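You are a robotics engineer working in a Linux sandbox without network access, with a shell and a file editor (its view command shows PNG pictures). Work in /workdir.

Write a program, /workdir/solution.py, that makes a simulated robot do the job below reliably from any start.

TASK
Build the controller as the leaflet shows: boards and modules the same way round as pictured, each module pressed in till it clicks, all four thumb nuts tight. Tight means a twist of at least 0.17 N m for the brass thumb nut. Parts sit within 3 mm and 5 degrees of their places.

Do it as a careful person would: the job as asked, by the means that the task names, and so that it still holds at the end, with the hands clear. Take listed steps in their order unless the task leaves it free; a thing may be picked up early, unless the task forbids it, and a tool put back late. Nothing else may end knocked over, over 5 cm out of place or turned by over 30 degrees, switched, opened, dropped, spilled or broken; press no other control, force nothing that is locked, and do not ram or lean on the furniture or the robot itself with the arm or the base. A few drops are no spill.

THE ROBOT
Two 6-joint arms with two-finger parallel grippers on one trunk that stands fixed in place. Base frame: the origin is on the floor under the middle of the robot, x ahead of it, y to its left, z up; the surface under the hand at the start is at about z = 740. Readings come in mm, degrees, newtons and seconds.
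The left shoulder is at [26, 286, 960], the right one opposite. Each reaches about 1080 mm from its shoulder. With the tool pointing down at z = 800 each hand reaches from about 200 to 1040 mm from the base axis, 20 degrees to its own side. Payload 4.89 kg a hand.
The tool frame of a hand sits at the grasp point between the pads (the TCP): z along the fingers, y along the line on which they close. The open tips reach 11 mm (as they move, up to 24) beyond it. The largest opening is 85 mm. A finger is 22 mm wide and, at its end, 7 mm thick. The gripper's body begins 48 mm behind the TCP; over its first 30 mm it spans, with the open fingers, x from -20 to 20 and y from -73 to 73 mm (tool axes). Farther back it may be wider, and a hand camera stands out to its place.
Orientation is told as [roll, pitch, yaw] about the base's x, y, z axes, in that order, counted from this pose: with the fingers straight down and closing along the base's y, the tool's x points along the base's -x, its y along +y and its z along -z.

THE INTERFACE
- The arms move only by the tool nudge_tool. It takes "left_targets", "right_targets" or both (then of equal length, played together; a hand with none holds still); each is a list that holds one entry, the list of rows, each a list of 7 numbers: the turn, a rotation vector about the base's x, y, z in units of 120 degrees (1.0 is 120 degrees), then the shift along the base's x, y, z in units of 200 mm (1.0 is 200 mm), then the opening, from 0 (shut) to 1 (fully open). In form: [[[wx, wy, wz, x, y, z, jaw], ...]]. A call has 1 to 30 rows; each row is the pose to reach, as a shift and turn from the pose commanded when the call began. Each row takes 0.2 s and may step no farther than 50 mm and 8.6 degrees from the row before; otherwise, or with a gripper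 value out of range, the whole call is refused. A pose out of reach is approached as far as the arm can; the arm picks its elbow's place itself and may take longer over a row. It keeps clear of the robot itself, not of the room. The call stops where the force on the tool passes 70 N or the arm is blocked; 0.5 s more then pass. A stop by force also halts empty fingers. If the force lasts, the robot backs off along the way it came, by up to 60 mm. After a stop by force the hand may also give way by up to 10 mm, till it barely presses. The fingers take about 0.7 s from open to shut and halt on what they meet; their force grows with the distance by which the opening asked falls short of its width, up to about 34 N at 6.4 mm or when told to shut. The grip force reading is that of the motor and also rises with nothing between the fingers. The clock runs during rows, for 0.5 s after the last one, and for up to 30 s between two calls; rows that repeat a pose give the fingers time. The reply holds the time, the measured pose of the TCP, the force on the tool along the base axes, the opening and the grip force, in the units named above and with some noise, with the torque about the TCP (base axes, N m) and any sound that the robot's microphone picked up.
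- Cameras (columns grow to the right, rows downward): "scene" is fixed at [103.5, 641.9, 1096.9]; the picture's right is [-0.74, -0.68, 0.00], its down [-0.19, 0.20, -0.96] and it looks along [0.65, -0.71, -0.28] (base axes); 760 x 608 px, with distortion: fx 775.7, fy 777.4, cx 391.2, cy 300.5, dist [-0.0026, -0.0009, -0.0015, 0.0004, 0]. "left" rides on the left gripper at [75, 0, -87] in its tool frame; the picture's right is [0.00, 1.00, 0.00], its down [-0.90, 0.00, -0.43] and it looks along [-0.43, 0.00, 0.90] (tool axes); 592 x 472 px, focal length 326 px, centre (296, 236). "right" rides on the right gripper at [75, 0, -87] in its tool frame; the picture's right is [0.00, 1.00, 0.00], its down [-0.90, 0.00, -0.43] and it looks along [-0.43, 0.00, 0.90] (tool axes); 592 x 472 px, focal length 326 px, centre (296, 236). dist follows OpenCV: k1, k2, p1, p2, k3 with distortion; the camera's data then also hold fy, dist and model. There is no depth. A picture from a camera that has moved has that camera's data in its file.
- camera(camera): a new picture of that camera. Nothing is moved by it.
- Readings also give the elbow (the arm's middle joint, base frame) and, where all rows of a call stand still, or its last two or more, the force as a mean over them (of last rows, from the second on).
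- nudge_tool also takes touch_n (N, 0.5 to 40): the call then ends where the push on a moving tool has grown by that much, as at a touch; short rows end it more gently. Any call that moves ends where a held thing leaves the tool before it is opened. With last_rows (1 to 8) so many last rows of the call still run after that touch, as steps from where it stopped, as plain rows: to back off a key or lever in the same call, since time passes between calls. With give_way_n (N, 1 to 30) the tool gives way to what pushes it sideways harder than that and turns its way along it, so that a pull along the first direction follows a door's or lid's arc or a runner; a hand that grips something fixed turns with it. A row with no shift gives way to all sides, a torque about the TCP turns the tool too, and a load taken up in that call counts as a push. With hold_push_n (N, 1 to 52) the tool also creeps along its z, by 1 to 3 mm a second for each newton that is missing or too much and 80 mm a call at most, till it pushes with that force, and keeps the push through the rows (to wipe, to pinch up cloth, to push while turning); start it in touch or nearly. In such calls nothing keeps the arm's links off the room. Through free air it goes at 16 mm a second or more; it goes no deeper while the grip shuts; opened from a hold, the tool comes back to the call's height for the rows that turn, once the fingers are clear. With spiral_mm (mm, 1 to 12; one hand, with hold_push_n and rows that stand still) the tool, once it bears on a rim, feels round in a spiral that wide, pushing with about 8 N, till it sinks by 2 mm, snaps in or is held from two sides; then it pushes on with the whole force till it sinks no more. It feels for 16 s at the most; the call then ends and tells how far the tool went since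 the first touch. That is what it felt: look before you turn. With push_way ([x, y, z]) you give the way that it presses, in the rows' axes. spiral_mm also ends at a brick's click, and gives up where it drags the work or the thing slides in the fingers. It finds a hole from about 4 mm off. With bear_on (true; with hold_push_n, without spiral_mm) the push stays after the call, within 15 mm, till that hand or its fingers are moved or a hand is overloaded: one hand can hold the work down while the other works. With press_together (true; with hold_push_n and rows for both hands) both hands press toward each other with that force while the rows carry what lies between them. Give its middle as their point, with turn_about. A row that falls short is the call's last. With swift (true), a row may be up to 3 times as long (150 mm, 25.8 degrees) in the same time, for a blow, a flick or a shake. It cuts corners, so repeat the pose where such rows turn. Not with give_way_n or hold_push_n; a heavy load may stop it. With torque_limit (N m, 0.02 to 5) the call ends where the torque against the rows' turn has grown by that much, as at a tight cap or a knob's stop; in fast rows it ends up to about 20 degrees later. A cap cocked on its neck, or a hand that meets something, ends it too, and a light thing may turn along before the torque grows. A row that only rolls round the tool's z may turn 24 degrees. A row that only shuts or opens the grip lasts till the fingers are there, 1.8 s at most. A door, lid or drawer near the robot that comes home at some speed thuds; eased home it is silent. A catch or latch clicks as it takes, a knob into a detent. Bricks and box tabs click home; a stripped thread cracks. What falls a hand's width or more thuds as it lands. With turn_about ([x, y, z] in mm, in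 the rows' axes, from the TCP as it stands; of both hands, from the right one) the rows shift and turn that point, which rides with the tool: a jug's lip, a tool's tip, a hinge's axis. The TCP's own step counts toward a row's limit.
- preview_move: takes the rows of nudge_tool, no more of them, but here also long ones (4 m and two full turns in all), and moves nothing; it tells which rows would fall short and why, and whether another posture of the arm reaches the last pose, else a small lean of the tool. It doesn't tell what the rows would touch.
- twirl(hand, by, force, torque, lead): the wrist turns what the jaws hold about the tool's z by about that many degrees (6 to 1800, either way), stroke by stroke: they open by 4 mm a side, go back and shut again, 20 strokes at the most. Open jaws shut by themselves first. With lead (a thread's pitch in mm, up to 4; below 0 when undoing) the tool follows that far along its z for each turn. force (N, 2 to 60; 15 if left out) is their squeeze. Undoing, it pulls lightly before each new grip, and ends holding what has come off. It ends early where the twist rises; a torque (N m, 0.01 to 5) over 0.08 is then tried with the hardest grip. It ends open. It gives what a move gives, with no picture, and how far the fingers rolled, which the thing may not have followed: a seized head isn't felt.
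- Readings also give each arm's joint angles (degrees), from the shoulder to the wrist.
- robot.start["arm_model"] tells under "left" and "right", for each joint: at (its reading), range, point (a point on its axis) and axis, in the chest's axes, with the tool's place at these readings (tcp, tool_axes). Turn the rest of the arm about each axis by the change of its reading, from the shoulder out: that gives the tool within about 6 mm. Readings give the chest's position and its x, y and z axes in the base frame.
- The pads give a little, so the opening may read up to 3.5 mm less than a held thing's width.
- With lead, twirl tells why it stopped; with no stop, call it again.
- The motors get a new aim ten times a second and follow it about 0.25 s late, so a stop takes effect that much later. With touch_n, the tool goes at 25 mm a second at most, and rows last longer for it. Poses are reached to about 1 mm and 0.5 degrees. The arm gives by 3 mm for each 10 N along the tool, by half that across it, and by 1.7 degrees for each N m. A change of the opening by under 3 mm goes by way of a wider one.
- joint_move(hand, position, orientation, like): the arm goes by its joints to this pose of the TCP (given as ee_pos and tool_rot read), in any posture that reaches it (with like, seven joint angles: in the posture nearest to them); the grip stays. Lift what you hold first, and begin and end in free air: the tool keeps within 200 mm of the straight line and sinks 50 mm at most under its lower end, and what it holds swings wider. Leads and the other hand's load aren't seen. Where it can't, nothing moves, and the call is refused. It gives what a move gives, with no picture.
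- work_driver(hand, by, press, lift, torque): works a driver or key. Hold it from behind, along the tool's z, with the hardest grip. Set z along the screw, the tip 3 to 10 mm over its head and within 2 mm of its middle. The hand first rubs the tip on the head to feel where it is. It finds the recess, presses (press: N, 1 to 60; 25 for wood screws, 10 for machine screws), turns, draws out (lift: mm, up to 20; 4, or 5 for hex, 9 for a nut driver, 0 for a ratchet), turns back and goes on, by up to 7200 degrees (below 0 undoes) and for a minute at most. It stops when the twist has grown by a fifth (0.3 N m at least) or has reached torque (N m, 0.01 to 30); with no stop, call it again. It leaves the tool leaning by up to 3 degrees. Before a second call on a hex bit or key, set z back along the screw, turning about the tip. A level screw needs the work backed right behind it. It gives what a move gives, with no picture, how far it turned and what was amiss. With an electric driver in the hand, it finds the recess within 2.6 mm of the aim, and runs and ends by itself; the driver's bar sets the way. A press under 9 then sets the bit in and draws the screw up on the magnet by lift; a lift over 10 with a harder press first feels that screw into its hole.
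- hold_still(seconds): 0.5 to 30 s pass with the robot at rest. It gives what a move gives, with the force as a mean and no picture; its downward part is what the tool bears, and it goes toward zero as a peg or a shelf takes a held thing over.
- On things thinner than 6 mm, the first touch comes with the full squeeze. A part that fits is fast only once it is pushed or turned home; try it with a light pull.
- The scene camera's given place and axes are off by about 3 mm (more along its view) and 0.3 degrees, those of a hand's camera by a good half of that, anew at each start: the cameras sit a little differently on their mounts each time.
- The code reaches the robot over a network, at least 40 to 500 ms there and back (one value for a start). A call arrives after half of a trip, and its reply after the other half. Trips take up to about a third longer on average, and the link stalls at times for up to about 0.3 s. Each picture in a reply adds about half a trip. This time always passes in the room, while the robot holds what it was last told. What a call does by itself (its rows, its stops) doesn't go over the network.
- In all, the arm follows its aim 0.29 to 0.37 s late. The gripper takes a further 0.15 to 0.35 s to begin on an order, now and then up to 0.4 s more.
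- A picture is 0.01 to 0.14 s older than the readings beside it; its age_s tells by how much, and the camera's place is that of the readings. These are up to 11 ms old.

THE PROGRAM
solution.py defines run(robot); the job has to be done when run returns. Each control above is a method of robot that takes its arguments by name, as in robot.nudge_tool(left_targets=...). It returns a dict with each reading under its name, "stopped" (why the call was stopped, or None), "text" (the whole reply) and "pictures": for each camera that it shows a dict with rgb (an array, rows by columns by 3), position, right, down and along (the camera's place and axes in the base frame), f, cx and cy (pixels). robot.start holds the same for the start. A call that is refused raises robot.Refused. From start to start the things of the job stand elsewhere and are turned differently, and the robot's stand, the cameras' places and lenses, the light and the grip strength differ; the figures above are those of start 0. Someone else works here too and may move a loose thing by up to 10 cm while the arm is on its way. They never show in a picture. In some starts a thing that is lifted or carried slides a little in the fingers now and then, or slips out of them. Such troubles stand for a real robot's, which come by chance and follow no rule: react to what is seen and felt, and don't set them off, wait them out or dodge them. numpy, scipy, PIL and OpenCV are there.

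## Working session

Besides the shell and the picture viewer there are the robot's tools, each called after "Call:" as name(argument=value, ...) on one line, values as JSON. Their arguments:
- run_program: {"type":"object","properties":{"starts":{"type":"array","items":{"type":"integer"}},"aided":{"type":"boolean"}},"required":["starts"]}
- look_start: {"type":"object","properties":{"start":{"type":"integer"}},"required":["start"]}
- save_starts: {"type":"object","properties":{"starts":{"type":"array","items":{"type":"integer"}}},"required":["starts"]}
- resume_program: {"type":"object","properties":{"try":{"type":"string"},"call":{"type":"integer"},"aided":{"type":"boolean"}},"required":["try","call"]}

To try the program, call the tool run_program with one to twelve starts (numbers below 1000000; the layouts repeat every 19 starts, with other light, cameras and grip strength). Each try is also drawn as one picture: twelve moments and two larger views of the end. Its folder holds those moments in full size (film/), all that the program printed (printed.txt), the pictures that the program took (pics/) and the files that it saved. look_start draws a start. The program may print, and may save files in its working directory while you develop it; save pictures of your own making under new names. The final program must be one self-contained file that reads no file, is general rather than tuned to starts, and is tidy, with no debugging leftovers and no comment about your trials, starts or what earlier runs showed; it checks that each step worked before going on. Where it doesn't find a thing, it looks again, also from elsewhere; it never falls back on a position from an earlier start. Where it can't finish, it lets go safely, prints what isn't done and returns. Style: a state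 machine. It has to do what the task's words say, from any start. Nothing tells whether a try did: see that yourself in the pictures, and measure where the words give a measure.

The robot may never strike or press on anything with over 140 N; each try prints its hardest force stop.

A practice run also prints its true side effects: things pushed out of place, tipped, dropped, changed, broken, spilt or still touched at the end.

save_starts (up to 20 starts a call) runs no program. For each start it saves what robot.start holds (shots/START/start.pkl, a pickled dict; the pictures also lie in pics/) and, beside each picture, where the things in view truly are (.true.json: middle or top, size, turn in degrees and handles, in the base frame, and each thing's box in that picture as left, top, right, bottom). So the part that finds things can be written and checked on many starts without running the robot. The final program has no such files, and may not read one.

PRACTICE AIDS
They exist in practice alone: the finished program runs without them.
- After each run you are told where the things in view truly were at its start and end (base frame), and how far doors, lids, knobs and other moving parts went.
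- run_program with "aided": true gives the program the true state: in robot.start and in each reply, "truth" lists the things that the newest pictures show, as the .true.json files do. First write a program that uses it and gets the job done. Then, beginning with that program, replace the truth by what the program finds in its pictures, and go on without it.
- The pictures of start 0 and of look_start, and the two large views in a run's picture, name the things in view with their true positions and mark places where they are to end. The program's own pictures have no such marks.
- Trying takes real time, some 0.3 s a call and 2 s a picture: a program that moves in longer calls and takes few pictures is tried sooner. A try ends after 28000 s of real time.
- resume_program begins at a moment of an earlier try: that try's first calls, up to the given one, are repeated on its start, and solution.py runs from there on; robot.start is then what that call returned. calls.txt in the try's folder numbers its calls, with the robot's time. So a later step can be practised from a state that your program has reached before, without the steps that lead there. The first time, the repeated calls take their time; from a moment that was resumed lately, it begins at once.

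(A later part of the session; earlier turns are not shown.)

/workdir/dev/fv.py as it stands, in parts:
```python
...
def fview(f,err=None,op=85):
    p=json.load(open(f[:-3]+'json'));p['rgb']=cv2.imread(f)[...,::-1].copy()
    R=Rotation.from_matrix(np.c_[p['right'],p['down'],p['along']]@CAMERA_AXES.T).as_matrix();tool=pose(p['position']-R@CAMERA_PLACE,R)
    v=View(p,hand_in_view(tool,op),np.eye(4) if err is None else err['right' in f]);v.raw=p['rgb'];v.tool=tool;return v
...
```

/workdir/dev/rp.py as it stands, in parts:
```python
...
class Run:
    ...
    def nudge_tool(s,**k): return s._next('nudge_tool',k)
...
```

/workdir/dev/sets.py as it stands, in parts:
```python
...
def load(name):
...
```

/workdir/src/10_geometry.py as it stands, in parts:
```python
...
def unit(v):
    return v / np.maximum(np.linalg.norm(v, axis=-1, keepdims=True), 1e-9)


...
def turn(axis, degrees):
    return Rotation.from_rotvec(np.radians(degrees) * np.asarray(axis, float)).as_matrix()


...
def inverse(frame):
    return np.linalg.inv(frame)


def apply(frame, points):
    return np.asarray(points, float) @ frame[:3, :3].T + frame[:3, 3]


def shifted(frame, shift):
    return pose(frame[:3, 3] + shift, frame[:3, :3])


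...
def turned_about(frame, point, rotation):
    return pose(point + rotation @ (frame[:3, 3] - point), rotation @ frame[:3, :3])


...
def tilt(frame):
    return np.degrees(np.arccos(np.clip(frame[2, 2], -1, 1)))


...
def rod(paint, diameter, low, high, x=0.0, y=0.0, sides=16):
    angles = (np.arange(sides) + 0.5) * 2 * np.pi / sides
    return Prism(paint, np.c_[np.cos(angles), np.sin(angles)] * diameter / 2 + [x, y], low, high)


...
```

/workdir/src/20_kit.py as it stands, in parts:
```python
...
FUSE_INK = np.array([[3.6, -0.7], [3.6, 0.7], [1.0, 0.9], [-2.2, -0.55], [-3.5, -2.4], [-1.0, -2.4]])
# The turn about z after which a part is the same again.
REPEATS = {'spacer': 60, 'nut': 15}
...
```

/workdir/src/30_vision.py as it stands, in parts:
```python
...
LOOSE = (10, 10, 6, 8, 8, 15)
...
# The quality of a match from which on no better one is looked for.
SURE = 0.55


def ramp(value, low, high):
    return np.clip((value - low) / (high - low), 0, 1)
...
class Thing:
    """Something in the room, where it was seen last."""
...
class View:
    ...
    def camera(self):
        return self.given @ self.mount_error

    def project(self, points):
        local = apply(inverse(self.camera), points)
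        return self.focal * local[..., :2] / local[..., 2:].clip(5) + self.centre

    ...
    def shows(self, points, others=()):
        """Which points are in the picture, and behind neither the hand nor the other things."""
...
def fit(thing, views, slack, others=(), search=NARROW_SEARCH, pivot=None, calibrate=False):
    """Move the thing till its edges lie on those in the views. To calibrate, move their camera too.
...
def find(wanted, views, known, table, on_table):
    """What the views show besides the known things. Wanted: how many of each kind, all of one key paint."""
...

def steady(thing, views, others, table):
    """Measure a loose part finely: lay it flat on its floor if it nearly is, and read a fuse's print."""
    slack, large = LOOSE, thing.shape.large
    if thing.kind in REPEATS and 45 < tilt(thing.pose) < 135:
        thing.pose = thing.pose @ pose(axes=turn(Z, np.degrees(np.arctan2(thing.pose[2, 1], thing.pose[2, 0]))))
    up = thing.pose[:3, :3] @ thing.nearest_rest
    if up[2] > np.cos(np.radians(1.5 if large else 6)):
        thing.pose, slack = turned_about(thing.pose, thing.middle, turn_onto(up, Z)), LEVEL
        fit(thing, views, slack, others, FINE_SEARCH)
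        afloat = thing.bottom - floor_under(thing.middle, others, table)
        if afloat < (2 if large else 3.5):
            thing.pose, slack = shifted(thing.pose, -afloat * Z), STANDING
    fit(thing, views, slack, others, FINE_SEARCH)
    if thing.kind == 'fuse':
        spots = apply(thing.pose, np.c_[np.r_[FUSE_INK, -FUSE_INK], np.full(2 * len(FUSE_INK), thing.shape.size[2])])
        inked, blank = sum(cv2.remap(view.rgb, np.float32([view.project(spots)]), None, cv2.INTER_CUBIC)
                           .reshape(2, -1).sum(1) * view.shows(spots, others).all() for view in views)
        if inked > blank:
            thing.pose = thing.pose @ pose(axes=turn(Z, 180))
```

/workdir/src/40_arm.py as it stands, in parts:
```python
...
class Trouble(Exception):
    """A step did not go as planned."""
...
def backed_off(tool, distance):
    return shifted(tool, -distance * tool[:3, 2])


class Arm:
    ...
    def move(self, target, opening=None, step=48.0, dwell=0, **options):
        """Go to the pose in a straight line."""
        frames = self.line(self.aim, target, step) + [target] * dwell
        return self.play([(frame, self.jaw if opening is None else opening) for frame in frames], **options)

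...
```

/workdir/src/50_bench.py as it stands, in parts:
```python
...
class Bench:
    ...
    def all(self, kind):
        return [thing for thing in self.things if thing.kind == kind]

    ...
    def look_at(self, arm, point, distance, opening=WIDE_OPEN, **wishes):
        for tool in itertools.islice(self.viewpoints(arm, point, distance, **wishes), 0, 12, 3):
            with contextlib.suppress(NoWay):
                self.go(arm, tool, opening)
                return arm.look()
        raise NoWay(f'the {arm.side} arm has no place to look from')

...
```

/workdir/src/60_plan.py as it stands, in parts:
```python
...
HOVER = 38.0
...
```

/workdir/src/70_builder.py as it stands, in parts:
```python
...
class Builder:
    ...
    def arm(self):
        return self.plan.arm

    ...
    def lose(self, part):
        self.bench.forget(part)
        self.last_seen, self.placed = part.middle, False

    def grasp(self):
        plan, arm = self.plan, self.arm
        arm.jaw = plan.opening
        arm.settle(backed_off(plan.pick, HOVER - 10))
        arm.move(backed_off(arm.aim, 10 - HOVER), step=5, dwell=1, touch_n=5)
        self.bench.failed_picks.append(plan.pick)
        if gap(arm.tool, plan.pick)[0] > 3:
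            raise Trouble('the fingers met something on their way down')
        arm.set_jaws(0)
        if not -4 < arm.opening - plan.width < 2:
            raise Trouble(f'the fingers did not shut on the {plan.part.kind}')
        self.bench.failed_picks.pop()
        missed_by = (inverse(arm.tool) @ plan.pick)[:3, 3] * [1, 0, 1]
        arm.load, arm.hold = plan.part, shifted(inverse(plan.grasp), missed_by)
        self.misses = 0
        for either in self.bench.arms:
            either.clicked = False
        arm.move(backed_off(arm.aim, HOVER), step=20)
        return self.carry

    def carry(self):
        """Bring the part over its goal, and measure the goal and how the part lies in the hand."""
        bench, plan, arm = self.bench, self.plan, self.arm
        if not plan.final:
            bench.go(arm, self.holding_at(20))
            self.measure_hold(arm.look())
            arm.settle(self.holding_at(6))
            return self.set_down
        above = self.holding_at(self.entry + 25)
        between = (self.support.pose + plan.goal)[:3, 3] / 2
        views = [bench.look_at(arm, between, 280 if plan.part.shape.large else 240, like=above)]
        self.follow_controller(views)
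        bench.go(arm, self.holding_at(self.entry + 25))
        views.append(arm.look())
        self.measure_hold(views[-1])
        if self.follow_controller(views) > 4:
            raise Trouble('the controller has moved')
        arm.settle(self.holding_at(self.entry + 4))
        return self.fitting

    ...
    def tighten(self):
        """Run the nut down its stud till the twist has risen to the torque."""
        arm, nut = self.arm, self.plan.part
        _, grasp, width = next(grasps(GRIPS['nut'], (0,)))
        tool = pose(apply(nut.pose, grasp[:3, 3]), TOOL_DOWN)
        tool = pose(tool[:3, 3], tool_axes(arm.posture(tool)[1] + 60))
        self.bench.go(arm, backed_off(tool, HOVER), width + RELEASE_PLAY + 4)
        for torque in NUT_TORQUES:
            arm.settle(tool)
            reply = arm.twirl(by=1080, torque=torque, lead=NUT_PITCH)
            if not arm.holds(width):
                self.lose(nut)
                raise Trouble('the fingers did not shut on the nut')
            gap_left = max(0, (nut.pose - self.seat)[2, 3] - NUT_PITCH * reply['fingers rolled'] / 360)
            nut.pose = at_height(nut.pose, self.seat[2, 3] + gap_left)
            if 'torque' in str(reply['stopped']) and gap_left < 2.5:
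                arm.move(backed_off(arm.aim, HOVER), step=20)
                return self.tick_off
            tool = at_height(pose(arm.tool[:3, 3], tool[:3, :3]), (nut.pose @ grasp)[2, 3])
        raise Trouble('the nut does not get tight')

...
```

View /workdir/runs/025_start3045/film.png

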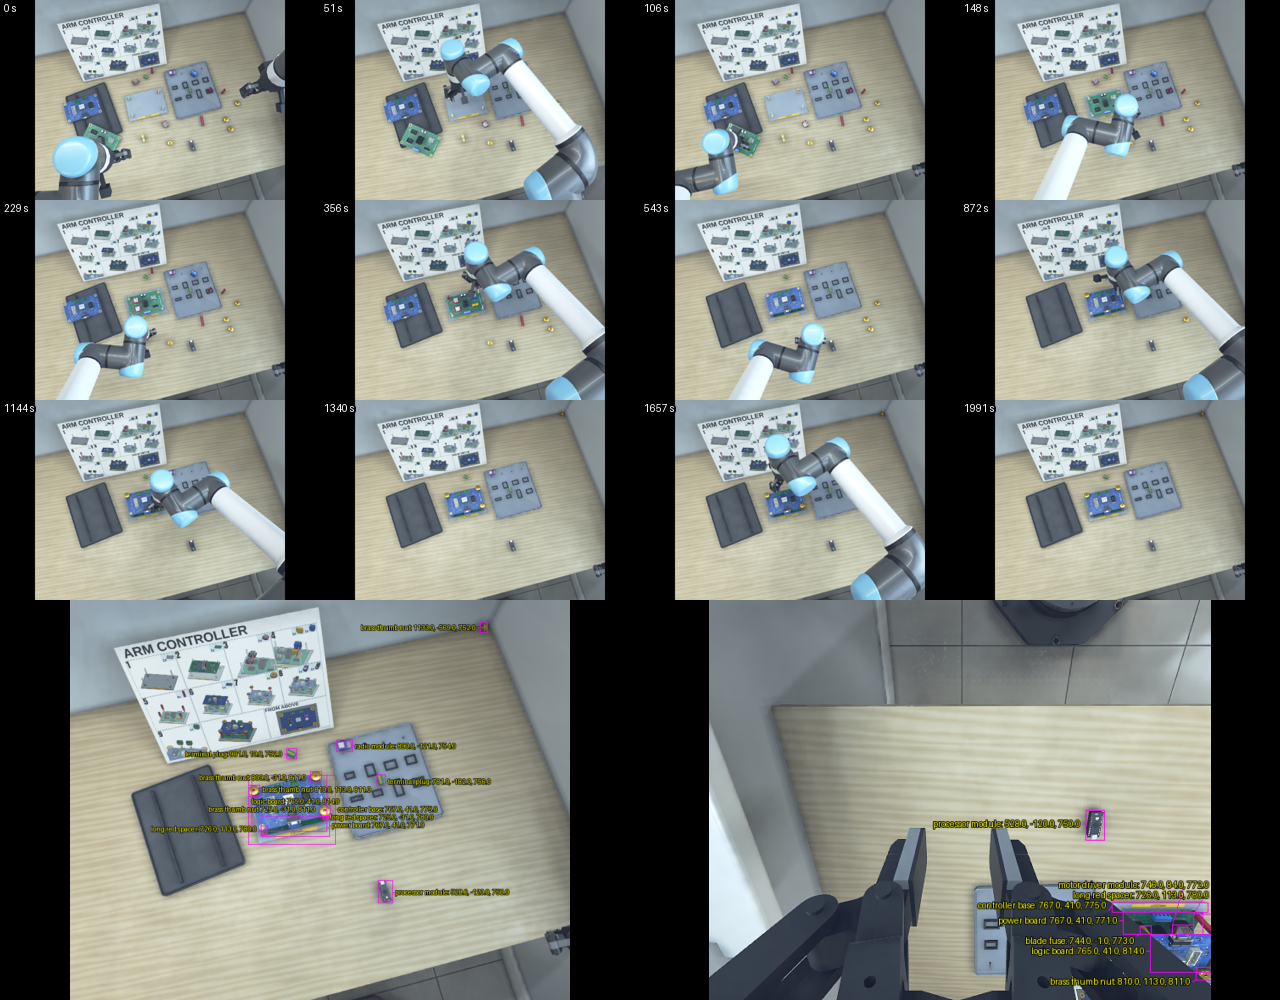

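```bash
cd /workdir; export OMP_NUM_THREADS=1; n=$(grep twirl runs/025_start3045/calls.txt | tail -1 | cut -d' ' -f1); python -m dev.fin 025_start3045 $n $((n+28)); grep -H "left the tool\|has left the hand" runs/01[4-9]*/printed.txt runs/02*/printed.txt | cut -c1-110 | sed 's/printed.txt:Setback in//'; cat dev/tail.py; cat dev/slides.py
```

```text
502T:60.7 503:1.2 504:3.4 
#505 CAM 560_right.png tool [ 750.7 -333.9  830. ]
 506:2.1 
#507 CAM 562_right.png tool [ 667.  -379.3  808.4]
 508:2.1 509:1.1 510:1.2 511:1.1 512:1.2 513:2.1 514:1.4 515:1.1 516:2.6 517:1.0 518:3.0 
#519 CAM 574_right.png tool [ 686.6 -240.1  945.9]
 520:2.5 
#521 CAM 576_right.png tool [ 711.6 -368.8  849.5]
 522:2.9 
#523 CAM 578_right.png tool [ 407.9 -385.2  917.4]
 524:2.1 
#525 CAM 580_right.png tool [ 572.2 -384.1  919.3]
 526:2.2 
#527 CAM 582_right.png tool [ 744.3 -382.8  919.3]
 528:1.9 
#529 CAM 584_right.png tool [ 875.  -413.5  925.6]
 530:2.1
runs/018_start1009/ carry: stopped in row 8 (left hand): the held thing left the tool; t
runs/018_start1011/ carry: stopped in row 7 (right hand): the held thing left the tool; 
runs/018_start1016/ carry: stopped in row 1 (right hand): the held thing left the tool; 
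runs/018_start1020/ carry: stopped in row 9 (left hand): the held thing left the tool; t
runs/018_start1020/ carry: stopped in row 1 (right hand): the held thing left the tool; 
runs/018_start1020/ carry: stopped in row 1 (right hand): the held thing left the tool; 
runs/018_start1023/ carry: stopped in row 1 (right hand): the held thing left the tool; 
runs/018_start1023/ start_nut: stopped in row 5 (right hand): the held thing left the to
runs/020_start3003/ carry: stopped in row 9 (right hand): the held thing left the tool; 
runs/020_start3003/ carry: stopped in row 1 (right hand): the held thing left the tool; 
runs/020_start3007/ carry: stopped in row 8 (left hand): the held thing left the tool; t
runs/021_start3012/ carry: stopped in row 5 (right hand): the held thing left the tool; 
runs/021_start3013/ carry: stopped in row 1 (left hand): the held thing left the tool; t
runs/021_start3013/ carry: stopped in row 1 (left hand): the held thing left the tool; t
runs/021_start3016/ carry: stopped in row 7 (right hand): the held thing left the tool; 
runs/021_start3021/ carry: stopped in row 2 (right hand): the held thing left the tool; 
runs/025_start3042/ carry: stopped in row 12 (left hand): the held thing left the tool; 
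runs/025_start3042/ carry: stopped in row 17 (right hand): the held thing left the tool;
runs/025_start3043/ carry: stopped in row 1 (right hand): the held thing left the tool; 
runs/025_start3044/ carry: stopped in row 1 (left hand): the held thing left the tool; t
runs/025_start3045/ carry: stopped in row 9 (right hand): the held thing left the tool; 
runs/025_start3047/ start_nut: stopped in row 7 (right hand): the held thing left the to
runs/025_start3047/ grasp: stopped in row 2 (left hand): the held thing left the tool; t


# ---- development recorder ----
import pickle as _pk, time as _tm, traceback as _tb
np.set_printoptions(suppress=True, linewidth=200, precision=2)
_KIND={'controller base':'base','power board':'power board','logic board':'logic board','long red spacer':'spacer','motor driver module':'driver','plug-in relay':'relay','blade fuse':'fuse','processor module':'processor','radio module':'radio','terminal plug':'plug','brass thumb nut':'nut'}
class _Rec:
    def __init__(s,r): s.r=r;s.start=r.start;s.Refused=r.Refused;s.n=0;s.calls=[];s.t=0;s.truth=[];s.out=[];s.snaps=[];s.looks={}
    def say(s,*a): s.out.append(' '.join(str(x) for x in a))
    def __getattr__(s,name):
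        def f(**k):
            s.n+=1
            try: r=getattr(s.r,name)(**k)
            except s.Refused as e: s.calls.append((s.n,name,k,{'refused':str(e)}));s.say('   REFUSED',s.n,e);raise
            s.calls.append((s.n,name,k,{a:b for a,b in r.items() if a!='pictures'}));s.t=r.get('time',s.t)
            if name=='camera' and 'truth' in r: s.truth=r['truth']
            side=k.get('hand') or ('left' if 'left_targets' in k else 'right')
            if r.get('stopped') or r.get('heard') or name=='twirl' or 'spiral_mm' in k: s.say(f'      #{s.n} {"SPIRAL" if "spiral_mm" in k else name} stop={str(r.get("stopped")).split("hand): ")[-1][:60].replace("the force on the tool changed by as much as was asked; the c","touch")} heard={r.get("heard")} F={r.get(side+"_ft_force")} w={r.get(side+"_gripper_width")} at={r.get(side+"_ee_pos")}',r.get('fingers rolled',''))
            return r
        return f
    def err(s,t):
        c=[x for x in s.truth if _KIND.get(x['name'])==t.kind]
        if not c: return ''
        x=min(c,key=lambda x:np.linalg.norm(t.middle-x['centre']));P=apply(t.pose,t.shape.corners)
        return f'err {(t.middle-x["centre"]).round(1)} yaw {wrap(heading(t.pose)-x["yaw"],REPEATS.get(t.kind,360)):.1f} tilt {tilt(t.pose):.1f}/{x["tilt"]}'
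def _snap(b):
    B=b.bench;T=list(B.things);p=b.plan
    if p and p.part not in T: T=T+[p.part]
    ix=lambda t:None if t is None else T.index(t)
    simple=lambda o,skip:{k:v for k,v in vars(o).items() if k not in skip}
    return _pk.dumps(dict(things=[(t.kind,t.pose) for t in T],n=len(B.things),fitted=[ix(t) for t in B.fitted],bench=simple(B,('arms','things','fitted')),
        arms=[dict(simple(a,('robot','reply','load')),load=ix(a.load)) for a in B.arms],unc=[B.arms.index(a) for a in b.uncalibrated],
        b=simple(b,('robot','bench','uncalibrated','plan')),plan=p and dict(simple(p,('arm','part')),arm=B.arms.index(p.arm),part=ix(p.part))))
def _restore(b,blob):
    d=_pk.loads(blob);B=b.bench;T=[Thing(*t) for t in d['things']];B.things=T[:d['n']];B.fitted=[T[i] for i in d['fitted']];vars(B).update(d['bench'])
    for a,x in zip(B.arms,d['arms']): vars(a).update(x);a.load=None if x['load'] is None else T[x['load']]
    b.uncalibrated=[B.arms[i] for i in d['unc']];vars(b).update(d['b'])
    if d['plan']: p=b.plan=Plan.__new__(Plan);vars(p).update(d['plan']);p.arm=B.arms[p.arm];p.part=T[p.part]
print=lambda *a:None
_LIMIT=3000;_STOP=None;_RESUME=None
def run(robot):
    cv2.setNumThreads(1);R=_Rec(robot);b=Builder(R);t00=_tm.time()
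    def fmt(t): return f'{t.kind} {t.middle.round(1)} h{heading(t.pose):.0f} t{tilt(t.pose):.0f}'
    def state(name,f):
        def g(self):
            c0=_tm.process_time();R.snaps.append((R.n,name,_snap(self)))
            if name!='decide': R.say(f'  {name} #{R.n} t={R.t:.0f}' if name!='tick_off' else f'DONE {len(STEPS)-len(self.steps)} {self.kind} t={R.t:.0f}')
            i=len(R.out)-1
            if name=='decide' and _STOP is not None and len(STEPS)-len(self.steps)>=_STOP: return self.finish
            if name=='decide' and R.t>_LIMIT: R.say('TIME GUARD');return None
            try: return f(self)
            except Trouble as e: R.say('   !! TROUBLE',name,f'#{R.n}',e);raise
            finally:
                x=f' cpu {_tm.process_time()-c0:.1f}';p=self.plan;B=self.bench
                if name=='survey': x+=f' walls {B.walls} bare {len(B.bare)} '+'; '.join(map(fmt,B.things))
                if name=='calibrate' and B.fitted: x+=f' table {B.table:.1f} {fmt(B.fitted[0])} '+R.err(B.fitted[0])+str([a.mount_error[:3,3].round(1) for a in B.arms])
                if name in('sweep','look_nearby'): x+=' lacking '+str({k:B.lacking(k) for k in SHAPES if B.lacking(k)})+' odd '+'; '.join(fmt(t) for t in B.things if tilt(t.pose)>12 and t.kind!='leaflet')
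                if name=='approach' and p: x+=f' {p.arm.side} {fmt(p.part)} w{p.width:.0f}/{p.opening:.0f} final={p.final} lean {180-tilt(p.pick):.0f} cost {p.cost:.1f} '+R.err(p.part)
                if name in('press_in','slide_on','start_nut','set_down','lower') and p.arm.load: x+=f' height {self.height:.1f} F {p.arm.force}'
                if name=='grasp': x+=f' w {p.arm.opening}'
                if name=='check': x+=f' off {(p.part.pose-p.goal)[:3,3].round(1)} '+R.err(p.part)
                if name not in('decide','tick_off'): R.out[i]+=x
                open('trace.txt','w').write('\n'.join(R.out)+'\n')
        g.__name__=name;return g
    for name,f in list(vars(Builder).items()):
        if callable(f) and f.__code__.co_argcount==1 and name not in('run',): setattr(Builder,name,state(name,f))
    look=Arm.look
    def look2(a):
        v=look(a);R.looks[R.n]=(a.side,a.tool,a.opening);v.n=R.n;return v
    Arm.look=look2
    mh=Builder.measure_hold
    def mh2(self,v,*a,**k):
        h=self.arm.hold;e0=R.err(self.arm.load);r=mh(self,v,*a,**k);m=Match(self.arm.load,[v]);c=self.arm.load.shape.middle
        h2=inverse(self.arm.tool)@self.arm.load.pose;R.say(f'      hold #{v.n} {self.arm.load.kind} {"" if h is self.arm.hold else "TAKEN"} d {(apply(h2,c)-apply(h,c)).round(1)} r {turn_vector(h2[:3,:3]@h[:3,:3].T)[1]:.1f} m {m.paints:.2f},{m.edges:.2f} before {e0} after',R.err(self.arm.load));return r
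    Builder.measure_hold=mh2
    hb=Arm.is_held_back
    def hb2(a):
        r=hb(a);c=R.calls[-2][3];R.say('      pull',r,c[a.side+'_mean force'],[x[3][a.side+'_ee_pos'][2] for x in R.calls[-3:]]);return r
    Arm.is_held_back=hb2
    lo=Bench.locate
    def lo2(self,s,views,*a,**k):
        p=s.pose;r=lo(self,s,views,*a,**k);m=Match(s,views[-1:],self.besides(s))
        R.say(f'      locate #{views[-1].n} {s.kind} d {(s.pose-p)[:2,3].round(1)} {heading(r):.1f} m {m.paints:.2f},{m.edges:.2f},{m.looks:.2f}',R.err(s));return r
    Bench.locate=lo2
    try:
        if _RESUME: _restore(b,_RESUME[2]);R.n=_RESUME[0];first=[getattr(b,_RESUME[1])];dec=b.decide;b.decide=lambda:(vars(b).pop('decide'),first[0])[1]
        b.run()
    except Exception: R.say(_tb.format_exc())
    finally:
        import resource
        R.say(f'END t={R.t:.0f} real {_tm.time()-t00:.0f} cpu {_tm.process_time():.0f} left {len(b.steps)} calls {R.n} mem {resource.getrusage(0).ru_maxrss//1000}')
        open('trace.txt','w').write('\n'.join(R.out)+'\n');_pk.dump(dict(calls=R.calls,snaps=R.snaps,looks=R.looks,start={k:v for k,v in R.start.items() if k!='pictures'}),open('rec.pkl','wb'))
from dev.rp import *
K=SRC['_KIND'];W={}
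for d in sorted(glob.glob(f'/workdir/runs/{sys.argv[1]}*')):
    r=Run(d.split('/')[-1]);S=r.d['snaps']
    for i,(n,name,_) in enumerate(S[:-1]):
        if name!='grasp' or S[i+1][1]!='carry': continue
        n=S[i+1][0];b=r.builder(n,'carry');a=b.arm;kind=a.load.kind;end=next((s[0] for s in S[i+1:] if s[1] in('release','approach','look_nearby')),9999);rows=[]
        W.setdefault((kind,b.plan.width),[]).append(round(a.opening,1))
        for m in sorted(r.d['looks']):
            if n<=m<=end and r.d['looks'][m][0]==a.side:
                _,tool,op=r.d['looks'][m];mid=apply(tool@a.hold,a.load.shape.middle);c=[t for t in r.calls[m][3]['truth'] if K[t['name']]==kind and np.linalg.norm(t['centre']-mid)<20]
                if c: rows.append(np.r_[m,(c[0]['centre']-mid)@tool[:3,:3],c[0]['tilt']-tilt(tool@a.hold)])
        rows=np.array(rows)
        if len(rows) and (np.linalg.norm(rows[:,1:4],axis=1).max()>1.8 or np.abs(rows[:,4]).max()>2.5): print(d[-7:],kind,' | '.join(str(x.round(1)) for x in rows[:4]))
for k,v in W.items(): print(k,min(v),np.median(v),max(v),end='; ')
```

```bash
cd /workdir; export OMP_NUM_THREADS=1; cat > /tmp/m3.py <<'E'
import cv2,numpy as np
d='runs/025_start3047/pics/'
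ims=[cv2.imread(d+f+'.png') for f in '513_right 522_right 524_right 541_right 551_right 553_right'.split()]
cv2.imwrite('v/f3047.png',np.vstack([np.hstack(ims[i:i+3]) for i in (0,3)]))
E
python /tmp/m3.py; grep -h "start_nut" runs/01[2-9]*/trace.txt runs/02*/trace.txt | grep height | sed 's/.*height//' | cut -d' ' -f2 | sort -n | tr '\n' ' '; cat runs/018_start1023/printed.txt; sed -n 30,60p dev/rp.py
```

```text
-4.4 -2.2 -1.7 1.9 2.4 2.5 2.5 2.6 2.7 2.7 2.7 2.8 2.8 2.8 2.8 2.8 2.8 2.8 2.9 2.9 2.9 2.9 2.9 2.9 2.9 2.9 2.9 3.0 3.0 3.0 3.0 3.0 3.0 3.0 3.0 3.0 3.0 3.0 3.0 3.0 3.0 3.0 3.1 3.1 3.1 3.1 3.1 3.1 3.1 3.1 3.1 3.1 3.1 3.1 3.1 3.1 3.1 3.1 3.1 3.1 3.1 3.1 3.2 3.2 3.2 3.2 3.2 3.2 3.2 3.2 3.2 3.2 3.2 3.2 3.3 3.3 3.3 3.3 3.3 3.3 3.3 3.3 3.4 3.4 3.4 3.4 3.4 3.4 3.4 3.4 3.4 3.4 3.5 3.6 3.7 3.7 3.7 3.7 3.7 3.7 3.7 3.7 3.7 3.7 3.7 3.7 3.7 3.7 3.7 3.7 3.7 3.7 3.7 3.7 3.7 3.7 3.7 3.7 3.7 3.7 3.7 3.7 3.7 3.7 3.7 3.7 3.7 3.7 3.7 3.7 3.7 3.7 3.7 3.7 3.7 3.7 3.7 3.7 3.7 3.7 3.7 3.7 4.1 5.1 5.2 5.4 5.9 23.3 27.4 28.6 29.0 Setback in approach: the spacer lies otherwise than it seemed
Setback in carry: stopped in row 1 (right hand): the held thing left the tool; the commanded pose is now the measured one
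Setback in start_nut: stopped in row 5 (right hand): the held thing left the tool; the commanded pose is now the measured one
The controller is built.
        return r
    def nudge_tool(s,**k): return s._next('nudge_tool',k)
    def camera(s,**k): return s._next('camera',k)
    def twirl(s,**k): return s._next('twirl',k)
    def snap(s,n,name=None): return [x for x in s.d['snaps'] if x[0]<=n and (name is None or x[1]==name)][-1]
    def builder(s,n,name=None):
        m,name,blob=s.snap(n,name);b=Builder(s);SRC['_restore'](b,blob);s.n=m;b.at=name
        for a in b.bench.arms: a.reply=([c[3] for c in s.d['calls'] if c[0]<=m and 'time' in c[3]] or [s.start])[-1]
        s.b=b;return b
    def view(s,n):
        side,tool,op=s.d['looks'][n];p=s.pic(n);v=View(p,hand_in_view(tool,op),[a for a in s.b.bench.arms if a.side==side][0].mount_error);v.raw=p['rgb'];v.n=n;return v
    def views(s,a,b): return [s.view(n) for n in sorted(s.d['looks']) if a<=n<=b]
    def truth(s,n): return [(t['name'],t['centre'],t['yaw'],t['tilt']) for t in s.calls[n][3].get('truth',[])]grep: runs/02*/trace.txt: No such file or directory
```

View /workdir/v/f3047.png

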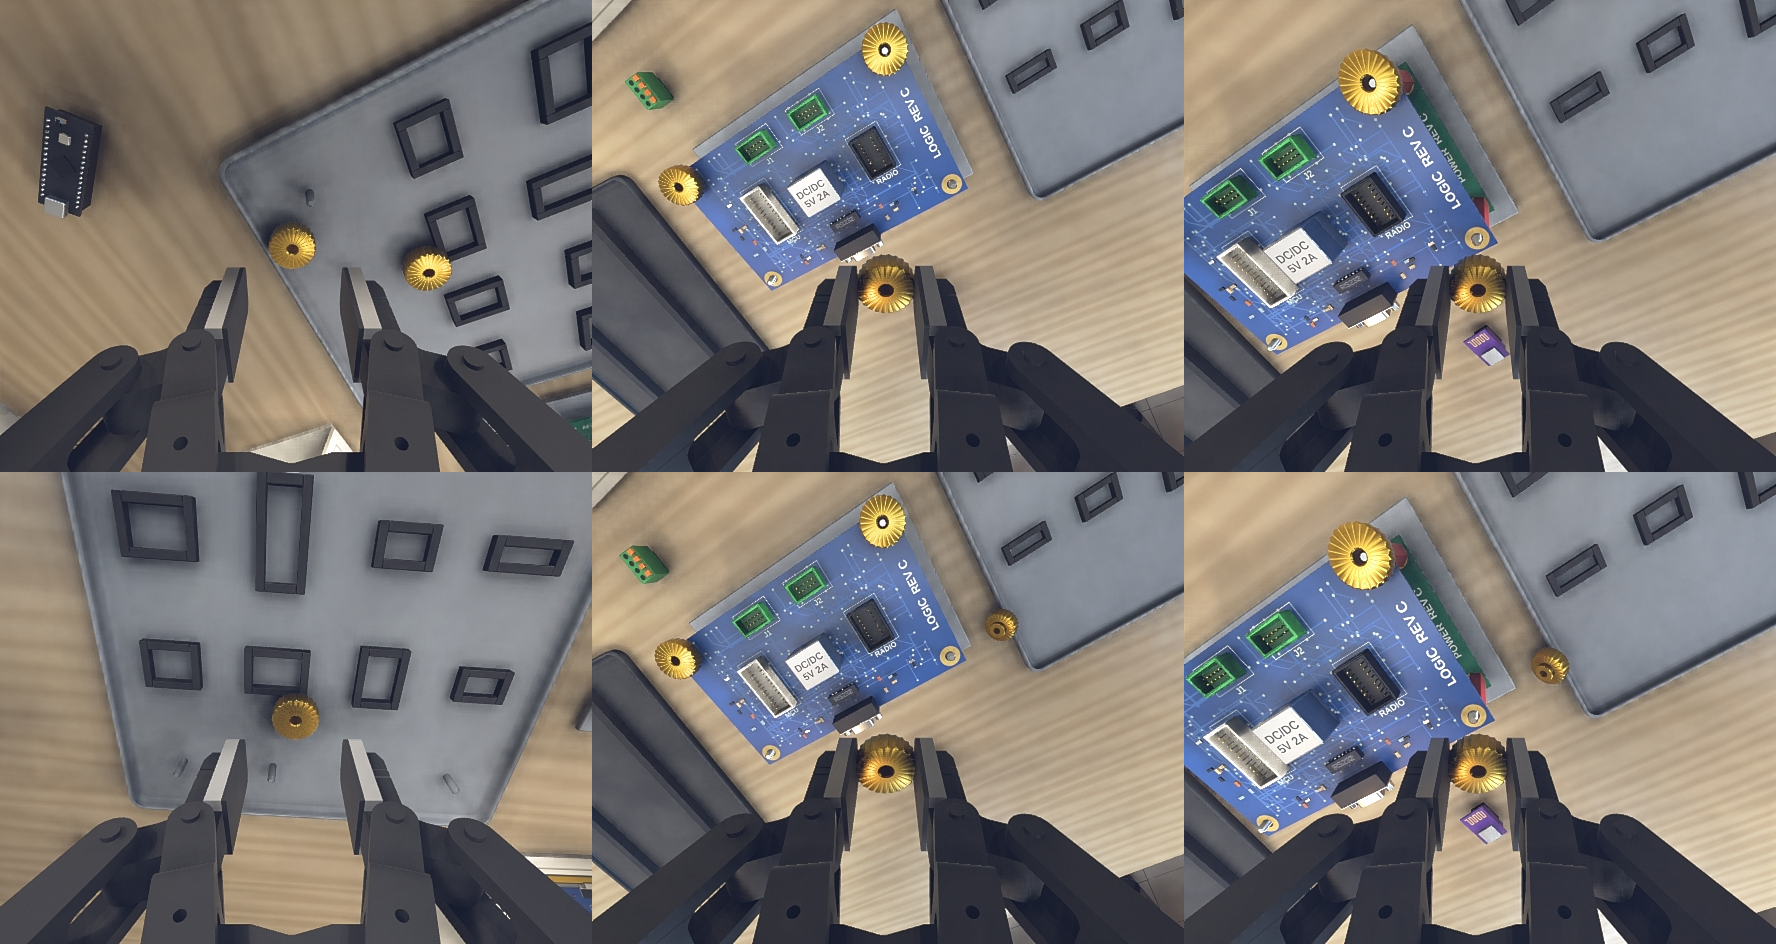

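```bash
cd /workdir; export OMP_NUM_THREADS=1
python - <<'E'
from dev.ed import *
sub('20','''# The turn about z after which''','''# Rings on the nut's top, around the radius at which its foot has the rim of a boss.
NUT_RINGS = np.array([rod('yellow', diameter, 12.7, 12.7, sides=120).corners[:120] for diameter in range(10, 17)])
NUT_TURNED_OVER = turned_about(np.eye(4), 7.85 * Z, turn(X, 180))
# The turn about z after which''')
sub('30','''def steady(thing, views, others, table):
    """Measure a loose part finely: lay it flat on its floor if it nearly is, and read a fuse's print."""
    slack, large = LOOSE, thing.shape.large
''','''def is_turned_over(nut, views, others):
    """Whether a nut's top and foot have been mixed up. From the hole outward, only the foot has a step."""
    doubt = 0.0
    for view, (sign, where) in itertools.product(views, ((1, nut.pose), (-1, nut.pose @ NUT_TURNED_OVER))):
        rings = apply(where, NUT_RINGS)
        if unit(apply(inverse(where), view.camera[:3, 3]))[2] > 0.7 and view.shows(rings[-1], others).all():
            colours = cv2.remap(view.rgb, np.float32(view.project(rings)), None, cv2.INTER_CUBIC)
            light = np.log(colours.mean(2).clip(0.05)).reshape(len(rings), 12, -1).mean(2)
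            doubt += sign * (np.abs(light[:-4] - 2 * light[2:-2] + light[4:]).max(0).mean() - BOSS_RELIEF)
    return doubt > 0


def steady(thing, views, others, table):
    """Measure a loose part finely: tell a nut's top, lay the part flat if it nearly is, read a fuse's print."""
    slack, large = LOOSE, thing.shape.large
    if thing.kind == 'nut' and is_turned_over(thing, views, others):
        thing.pose = thing.pose @ NUT_TURNED_OVER
        fit(thing, views, slack, others)
''')
sub('30','''SURE = 0.55
''','''SURE = 0.55
# How sharply the light must change across a nut's face for it to count as the one with the boss.
BOSS_RELIEF = 0.17
''')
sub('70','''        arm.move(backed_off(arm.aim, HOVER), step=20)
        return self.carry
''','''        if not plan.final:
            arm.move(shifted(arm.aim, 8 * Z), step=4)
        arm.move(backed_off(arm.aim, HOVER), step=20)
        return self.carry
''')
sub('70','''    def grasp(self):
        plan, arm''','''    def grasp(self):
        """Take the part. One that lies awry may hang on something, so it first goes straight up."""
        plan, arm''')
sub('70','''        views = [bench.look_at(arm, between, 280 if plan.part.shape.large else 240, like=above)]
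''','''        distance = 280 if plan.part.shape.large else 205 if self.kind == 'nut' else 240
        views = [bench.look_at(arm, between, distance, like=above)]
''')
sub('70','''        raise Trouble('the nut does not get tight')''','''        self.lose(nut)
        raise Trouble('the nut does not get tight')''')
E
cat > dev/nuts6.py <<'E'
from dev.fv import *
import pickle
from multiprocessing import Pool
R=pickle.load(open('dev/nutpairs.pkl','rb'))
def job(r):
    vs=[fview(f,r[2],38) for f in r[:2]];out=[]
    m=apply(r[3],6.35*Z);floor=744 if m[2]>749 and tilt(r[3])<5 else 740
    f=[t for t in find({'nut':4},vs,[],floor,lambda p:np.linalg.norm((p-m)[:2])<25)]
    for P in (r[3],r[3]@NUT_TURNED_OVER,*[t.pose for t in f[:1]]):
        t=Thing('nut',P);fit(t,vs,LOOSE);a=tilt(t.pose);steady(t,vs,[],floor);out+=[round(a),round(tilt(t.pose))]
    return out
if __name__=='__main__':
    for i,(r,o) in enumerate(zip(R,Pool(2).map(job,R,8))):
        if max(o[1::2])>7 or len(o)<6 or o[4]>7: print(i,r[1].split('start')[1],o)
E
time python -m dev.nuts6
```

```text
7 3001/pics/548_right.png [23, 23, 157, 24, 21, 22]
39 3008/pics/450_right.png [3, 0, 177, 0]
50 3010/pics/535_right.png [32, 32, 145, 32, 32, 32]
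60 3012/pics/605_right.png [11, 11, 169, 10, 8, 8]
61 3012/pics/610_right.png [13, 13, 167, 14, 12, 13]
66 3013/pics/584_left.png [88, 90, 93, 90, 32, 33]
67 3013/pics/589_left.png [28, 27, 154, 28, 28, 27]
75 3015/pics/447_right.png [14, 14, 165, 14, 14, 14]
81 3016/pics/479_right.png [15, 13, 163, 13, 4, 0]
83 3016/pics/499_right.png [12, 11, 169, 14, 4, 0]
88 3017/pics/531_right.png [32, 32, 149, 31, 25, 28]
93 3018/pics/522_right.png [11, 11, 168, 11, 8, 10]
102 3020/pics/531_right.png [27, 27, 149, 29, 28, 27]
118 3024/pics/378_right.png [24, 24, 156, 24, 3, 0]
140 3029/pics/542_right.png [167, 167, 12, 161, 31, 31]
158 3042/pics/583_right.png [178, 180, 2, 180, 6, 180]
159 3042/pics/588_right.png [179, 180, 2, 180, 179, 180]
160 3042/pics/593_right.png [178, 180, 5, 180, 3, 180]
161 3042/pics/612_right.png [155, 24, 24, 23, 3, 0]
172 3045/pics/411_left.png [20, 20, 157, 18, 1, 0]
179 3046/pics/493_right.png [148, 11, 26, 20, 3, 0]
186 3047/pics/596_right.png [133, 133, 49, 49, 87, 90]
187 3047/pics/606_right.png [101, 100, 79, 78, 31, 147]
188 3047/pics/611_right.png [29, 29, 149, 146, 95, 90]
189 3047/pics/626_right.png [135, 135, 47, 133, 9, 9]
190 3047/pics/649_right.png [179, 180, 2, 180, 2, 180]
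191 3047/pics/654_right.png [180, 180, 2, 180, 178, 180]
192 3047/pics/657_right.png [2, 180, 179, 180, 1, 180]
193 3047/pics/659_right.png [178, 180, 2, 180, 3, 180]
194 3047/pics/665_right.png [179, 180, 0, 180, 4, 180]
199 3048/pics/522_right.png [31, 31, 148, 148, 31, 31]
205 3049/pics/542_right.png [151, 29, 28, 28, 4, 0]
real	0m49.340s
user	1m32.709s
sys	0m3.749s
```

```bash
cd /workdir; cat > solution.py <<'E'
import numpy as np
def run(robot):
    def show(r): print(r['time'],r.get('stopped'),r['right_ee_pos'],r['right_ft_force'],r['right_gripper_width'],r['right_gripper_force'],r.get('heard'))
    show(robot.start);robot.camera(camera='right')
    for k in range(5):
        r=robot.nudge_tool(right_targets=[[[0,0,0,0,0,-1.4/200,0]]]);show(r);robot.camera(camera='right')
E
```

```text
(no output)
```

Call:
resume_program(try="025_start3047", call=476)

```text
start 3047: the program ran to its end; ended at 1273 s after 11 calls; force stops 0; side effects: none; picture: runs/026_start3047/film.png
truly, at the start (base frame, mm): controller base middle [771.0, 31.0, 775.0], turned -94.0 degrees; power board middle [597.0, 361.0, 767.0], turned 38.0 degrees; logic board middle [810.0, 381.0, 763.0], turned 83.0 degrees; long red spacer middle [644.0, -221.0, 763.0], turned 136.0 degrees; long red spacer middle [877.0, -52.0, 763.0], turned -60.0 degrees; long red spacer middle [943.0, -196.0, 763.0], turned 87.0 degrees; long red spacer middle [731.0, -406.0, 763.0], turned 159.0 degrees; motor driver module middle [788.0, -105.0, 757.0], turned -158.0 degrees; motor driver module middle [709.0, -115.0, 757.0], turned 142.0 degrees; plug-in relay middle [1010.0, -257.0, 758.0], turned 161.0 degrees; blade fuse middle [610.0, 138.0, 754.0], turned -104.0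 degrees; processor module middle [960.0, -341.0, 750.0], turned 130.0 degrees; radio module middle [616.0, 23.0, 750.0], turned -84.0 degrees; terminal plug middle [810.0, -408.0, 752.0], turned -94.0 degrees; terminal plug middle [880.0, 113.0, 752.0], turned -3.0 degrees; brass thumb nut middle [668.0, 9.0, 746.0], turned 156.0 degrees
truly, at the end (base frame, mm): controller base middle [770.0, 33.0, 775.0], turned -92.0 degrees; power board middle [769.0, 34.0, 771.0], turned -92.0 degrees; logic board middle [766.0, 34.0, 814.0], turned -92.0 degrees; long red spacer middle [725.0, -38.0, 780.0], turned -34.0 degrees; long red spacer middle [730.0, 107.0, 780.0], turned 94.0 degrees; long red spacer middle [809.0, -40.0, 780.0], turned 149.0 degrees; motor driver module middle [792.0, 75.0, 772.0], turned -92.0 degrees; motor driver module middle [750.0, 77.0, 772.0], turned -92.0 degrees; blade fuse middle [745.0, -8.0, 773.0], turned -92.0 degrees; processor module middle [960.0, -341.0, 750.0], turned 130.0 degrees; radio module middle [616.0, 23.0, 750.0], turned -84.0 degrees; terminal plug middle [810.0, -408.0, 752.0], turned -94.0 degrees; terminal plug middle [880.0, 113.0, 752.0], turned -3.0 degrees; brass thumb nut middle [814.0, 104.0, 811.0], turned 56.0 degrees; brass thumb nut middle [809.0, -40.0, 811.0], turned -36.0 degrees; brass thumb nut middle [829.0, -215.0, 751.0], turned -116.0 degrees
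1263.9 None [725.3, -38.0, 848.6] [-0.2, -0.7, -0.3] 24.3 23.2 None
1265.6 None [724.2, -38.2, 847.6] [-0.8, 0.5, 0.3] 24.3 23.5 None
1267.4 None [724.2, -38.0, 845.4] [0.2, 0.2, -1.2] 24.3 23.1 None
1269.2 None [724.8, -37.0, 850.2] [0.1, 0.0, 2.3] 0.0 17.6 None
1270.8 stopped in row 1 (right hand): the held thing left the tool; the commanded pose is now the measured one [724.4, -37.9, 844.3] [-0.6, -0.1, -0.5] 0.0 19.3 None
1272.6 None [724.1, -38.1, 842.4] [-0.4, -0.1, -0.8] 0.0 19.3 None
```

```bash
cd /workdir; ls runs/026_start3047/pics | grep png | tail -8; python - <<'E'
import cv2,numpy as np,glob
F=sorted(glob.glob('runs/026_start3047/pics/*right.png'))[-6:]
ims=[cv2.resize(cv2.imread(f)[130:400,130:460],None,fx=1.5,fy=1.5) for f in F]
cv2.imwrite('v/f3047.png',np.vstack([np.hstack(ims[i:i+3]) for i in (0,3)]))
E
cat > solution.py <<'E'
import numpy as np
def run(robot):
    def show(r): print(r['time'],r.get('stopped'),r['right_ee_pos'],r['right_ft_force'],r['right_gripper_width'],r['right_gripper_force'],r.get('heard'))
    def nut():
        r=robot.camera(camera='right');print([(t['name'][:12],t['centre'],t['tilt']) for t in r['truth'] if abs(t['centre'][0]-725)<15 and abs(t['centre'][1]+38)<15],r['right_tool_rot'])
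    show(robot.start);nut()
    for k in range(16):
        r=robot.nudge_tool(right_targets=[[[0,0,0,0,0,-.5/200,0]]]);show(r)
        if k%3==2: nut()
        if r['right_gripper_width']<5: break
E
```

```text
531_right.png
533_right.png
535_right.png
537_right.png
540_right.png
542_right.png
```

View /workdir/v/f3047.png

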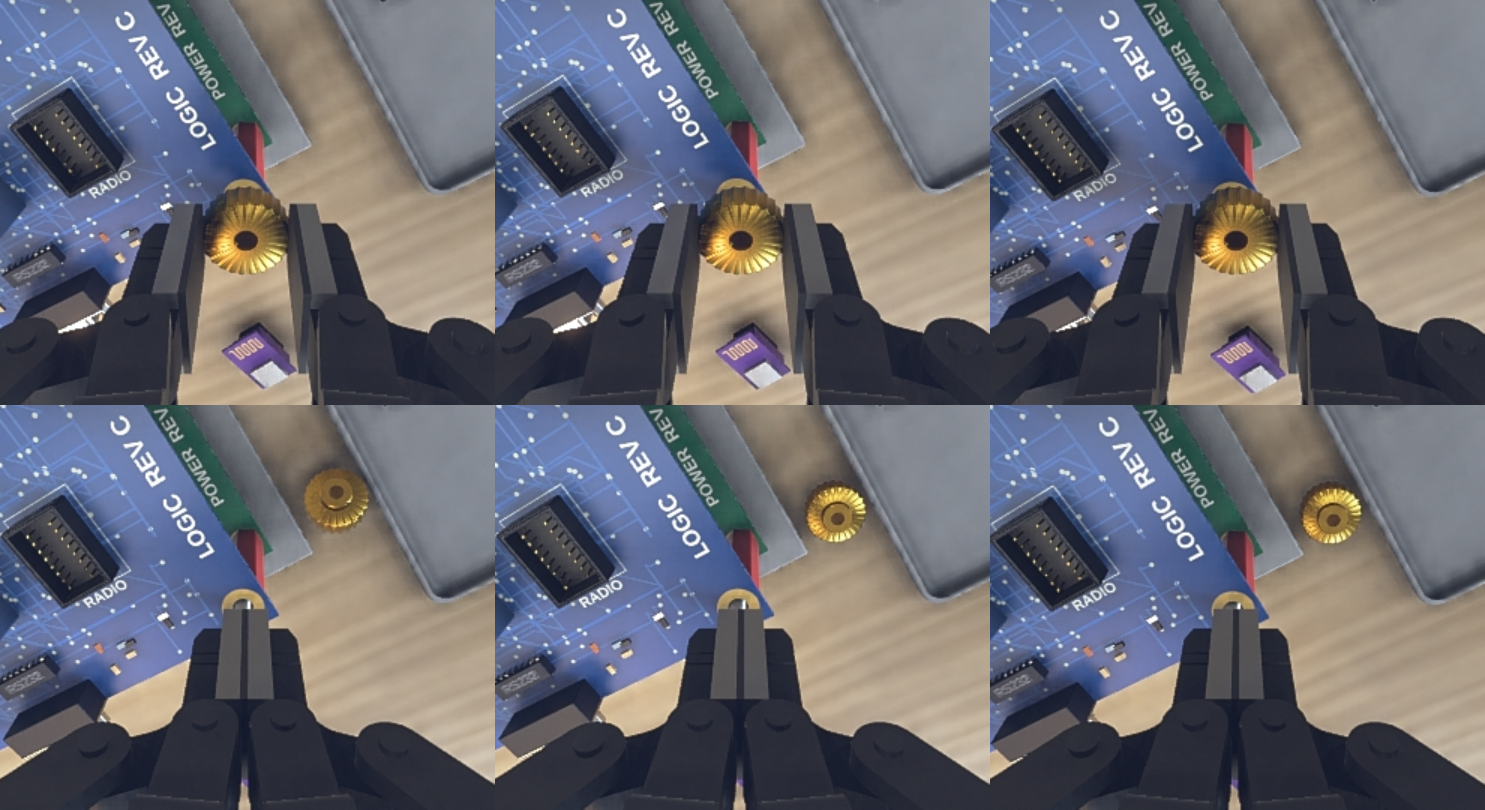

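Call:
resume_program(try="025_start3047", call=476, aided=true)

```text
start 3047: the program crashed; ended at 1265 s after 1 calls; force stops 0; side effects: ctl nut3 is still touched; picture: runs/027_start3047/film.png
truly, at the start (base frame, mm): controller base middle [771.0, 31.0, 775.0], turned -94.0 degrees; power board middle [597.0, 361.0, 767.0], turned 38.0 degrees; logic board middle [810.0, 381.0, 763.0], turned 83.0 degrees; long red spacer middle [644.0, -221.0, 763.0], turned 136.0 degrees; long red spacer middle [877.0, -52.0, 763.0], turned -60.0 degrees; long red spacer middle [943.0, -196.0, 763.0], turned 87.0 degrees; long red spacer middle [731.0, -406.0, 763.0], turned 159.0 degrees; motor driver module middle [788.0, -105.0, 757.0], turned -158.0 degrees; motor driver module middle [709.0, -115.0, 757.0], turned 142.0 degrees; plug-in relay middle [1010.0, -257.0, 758.0], turned 161.0 degrees; blade fuse middle [610.0, 138.0, 754.0], turned -104.0 degrees; processor module middle [960.0, -341.0, 750.0], turned 130.0 degrees; radio module middle [616.0, 23.0, 750.0], turned -84.0 degrees; terminal plug middle [810.0, -408.0, 752.0], turned -94.0 degrees; terminal plug middle [880.0, 113.0, 752.0], turned -3.0 degrees; brass thumb nut middle [668.0, 9.0, 746.0], turned 156.0 degrees
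truly, at the end (base frame, mm): controller base middle [770.0, 34.0, 775.0], turned -92.0 degrees; power board middle [769.0, 34.0, 771.0], turned -92.0 degrees; logic board middle [767.0, 34.0, 814.0], turned -92.0 degrees; long red spacer middle [726.0, -37.0, 780.0], turned -34.0 degrees; long red spacer middle [731.0, 107.0, 780.0], turned 94.0 degrees; long red spacer middle [809.0, -40.0, 780.0], turned 149.0 degrees; processor module middle [960.0, -341.0, 750.0], turned 130.0 degrees; radio module middle [616.0, 23.0, 750.0], turned -84.0 degrees; terminal plug middle [810.0, -408.0, 752.0], turned -94.0 degrees; terminal plug middle [880.0, 113.0, 752.0], turned -3.0 degrees; brass thumb nut middle [814.0, 104.0, 811.0], turned 56.0 degrees; brass thumb nut middle [810.0, -40.0, 811.0], turned -36.0 degrees; brass thumb nut middle [829.0, -215.0, 751.0], turned -116.0 degrees; brass thumb nut middle [725.0, -37.0, 821.0], turned 83.0 degrees; module tray middle [778.0, -200.0, 749.0], turned -90.0 degrees; controller leaflet middle [1022.0, 116.0, 873.0], turned -88.0 degrees
1263.9 None [725.3, -38.0, 848.6] [-0.2, -0.7, -0.3] 24.3 23.2 None
Traceback (most recent call last):
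  File "solution.py", line 6, in run
    show(robot.start);nut()
                      ~~~^^
  File "solution.py", line 5, in nut
    r=robot.camera(camera='right');print([(t['name'][:12],t['centre'],t['tilt']) for t in r['truth'] if abs(t['centre'][0]-725)<15 and abs(t['centre'][1]+38)<15],r['right_tool_rot'])
                                                                                                                                                                  ~^^^^^^^^^^^^^^^^^^
KeyError: 'right_tool_rot'
```

```bash
cd /workdir; sed -i "s/,r\['right_tool_rot'\])$/)/" solution.py
```

```text
(no output)
```

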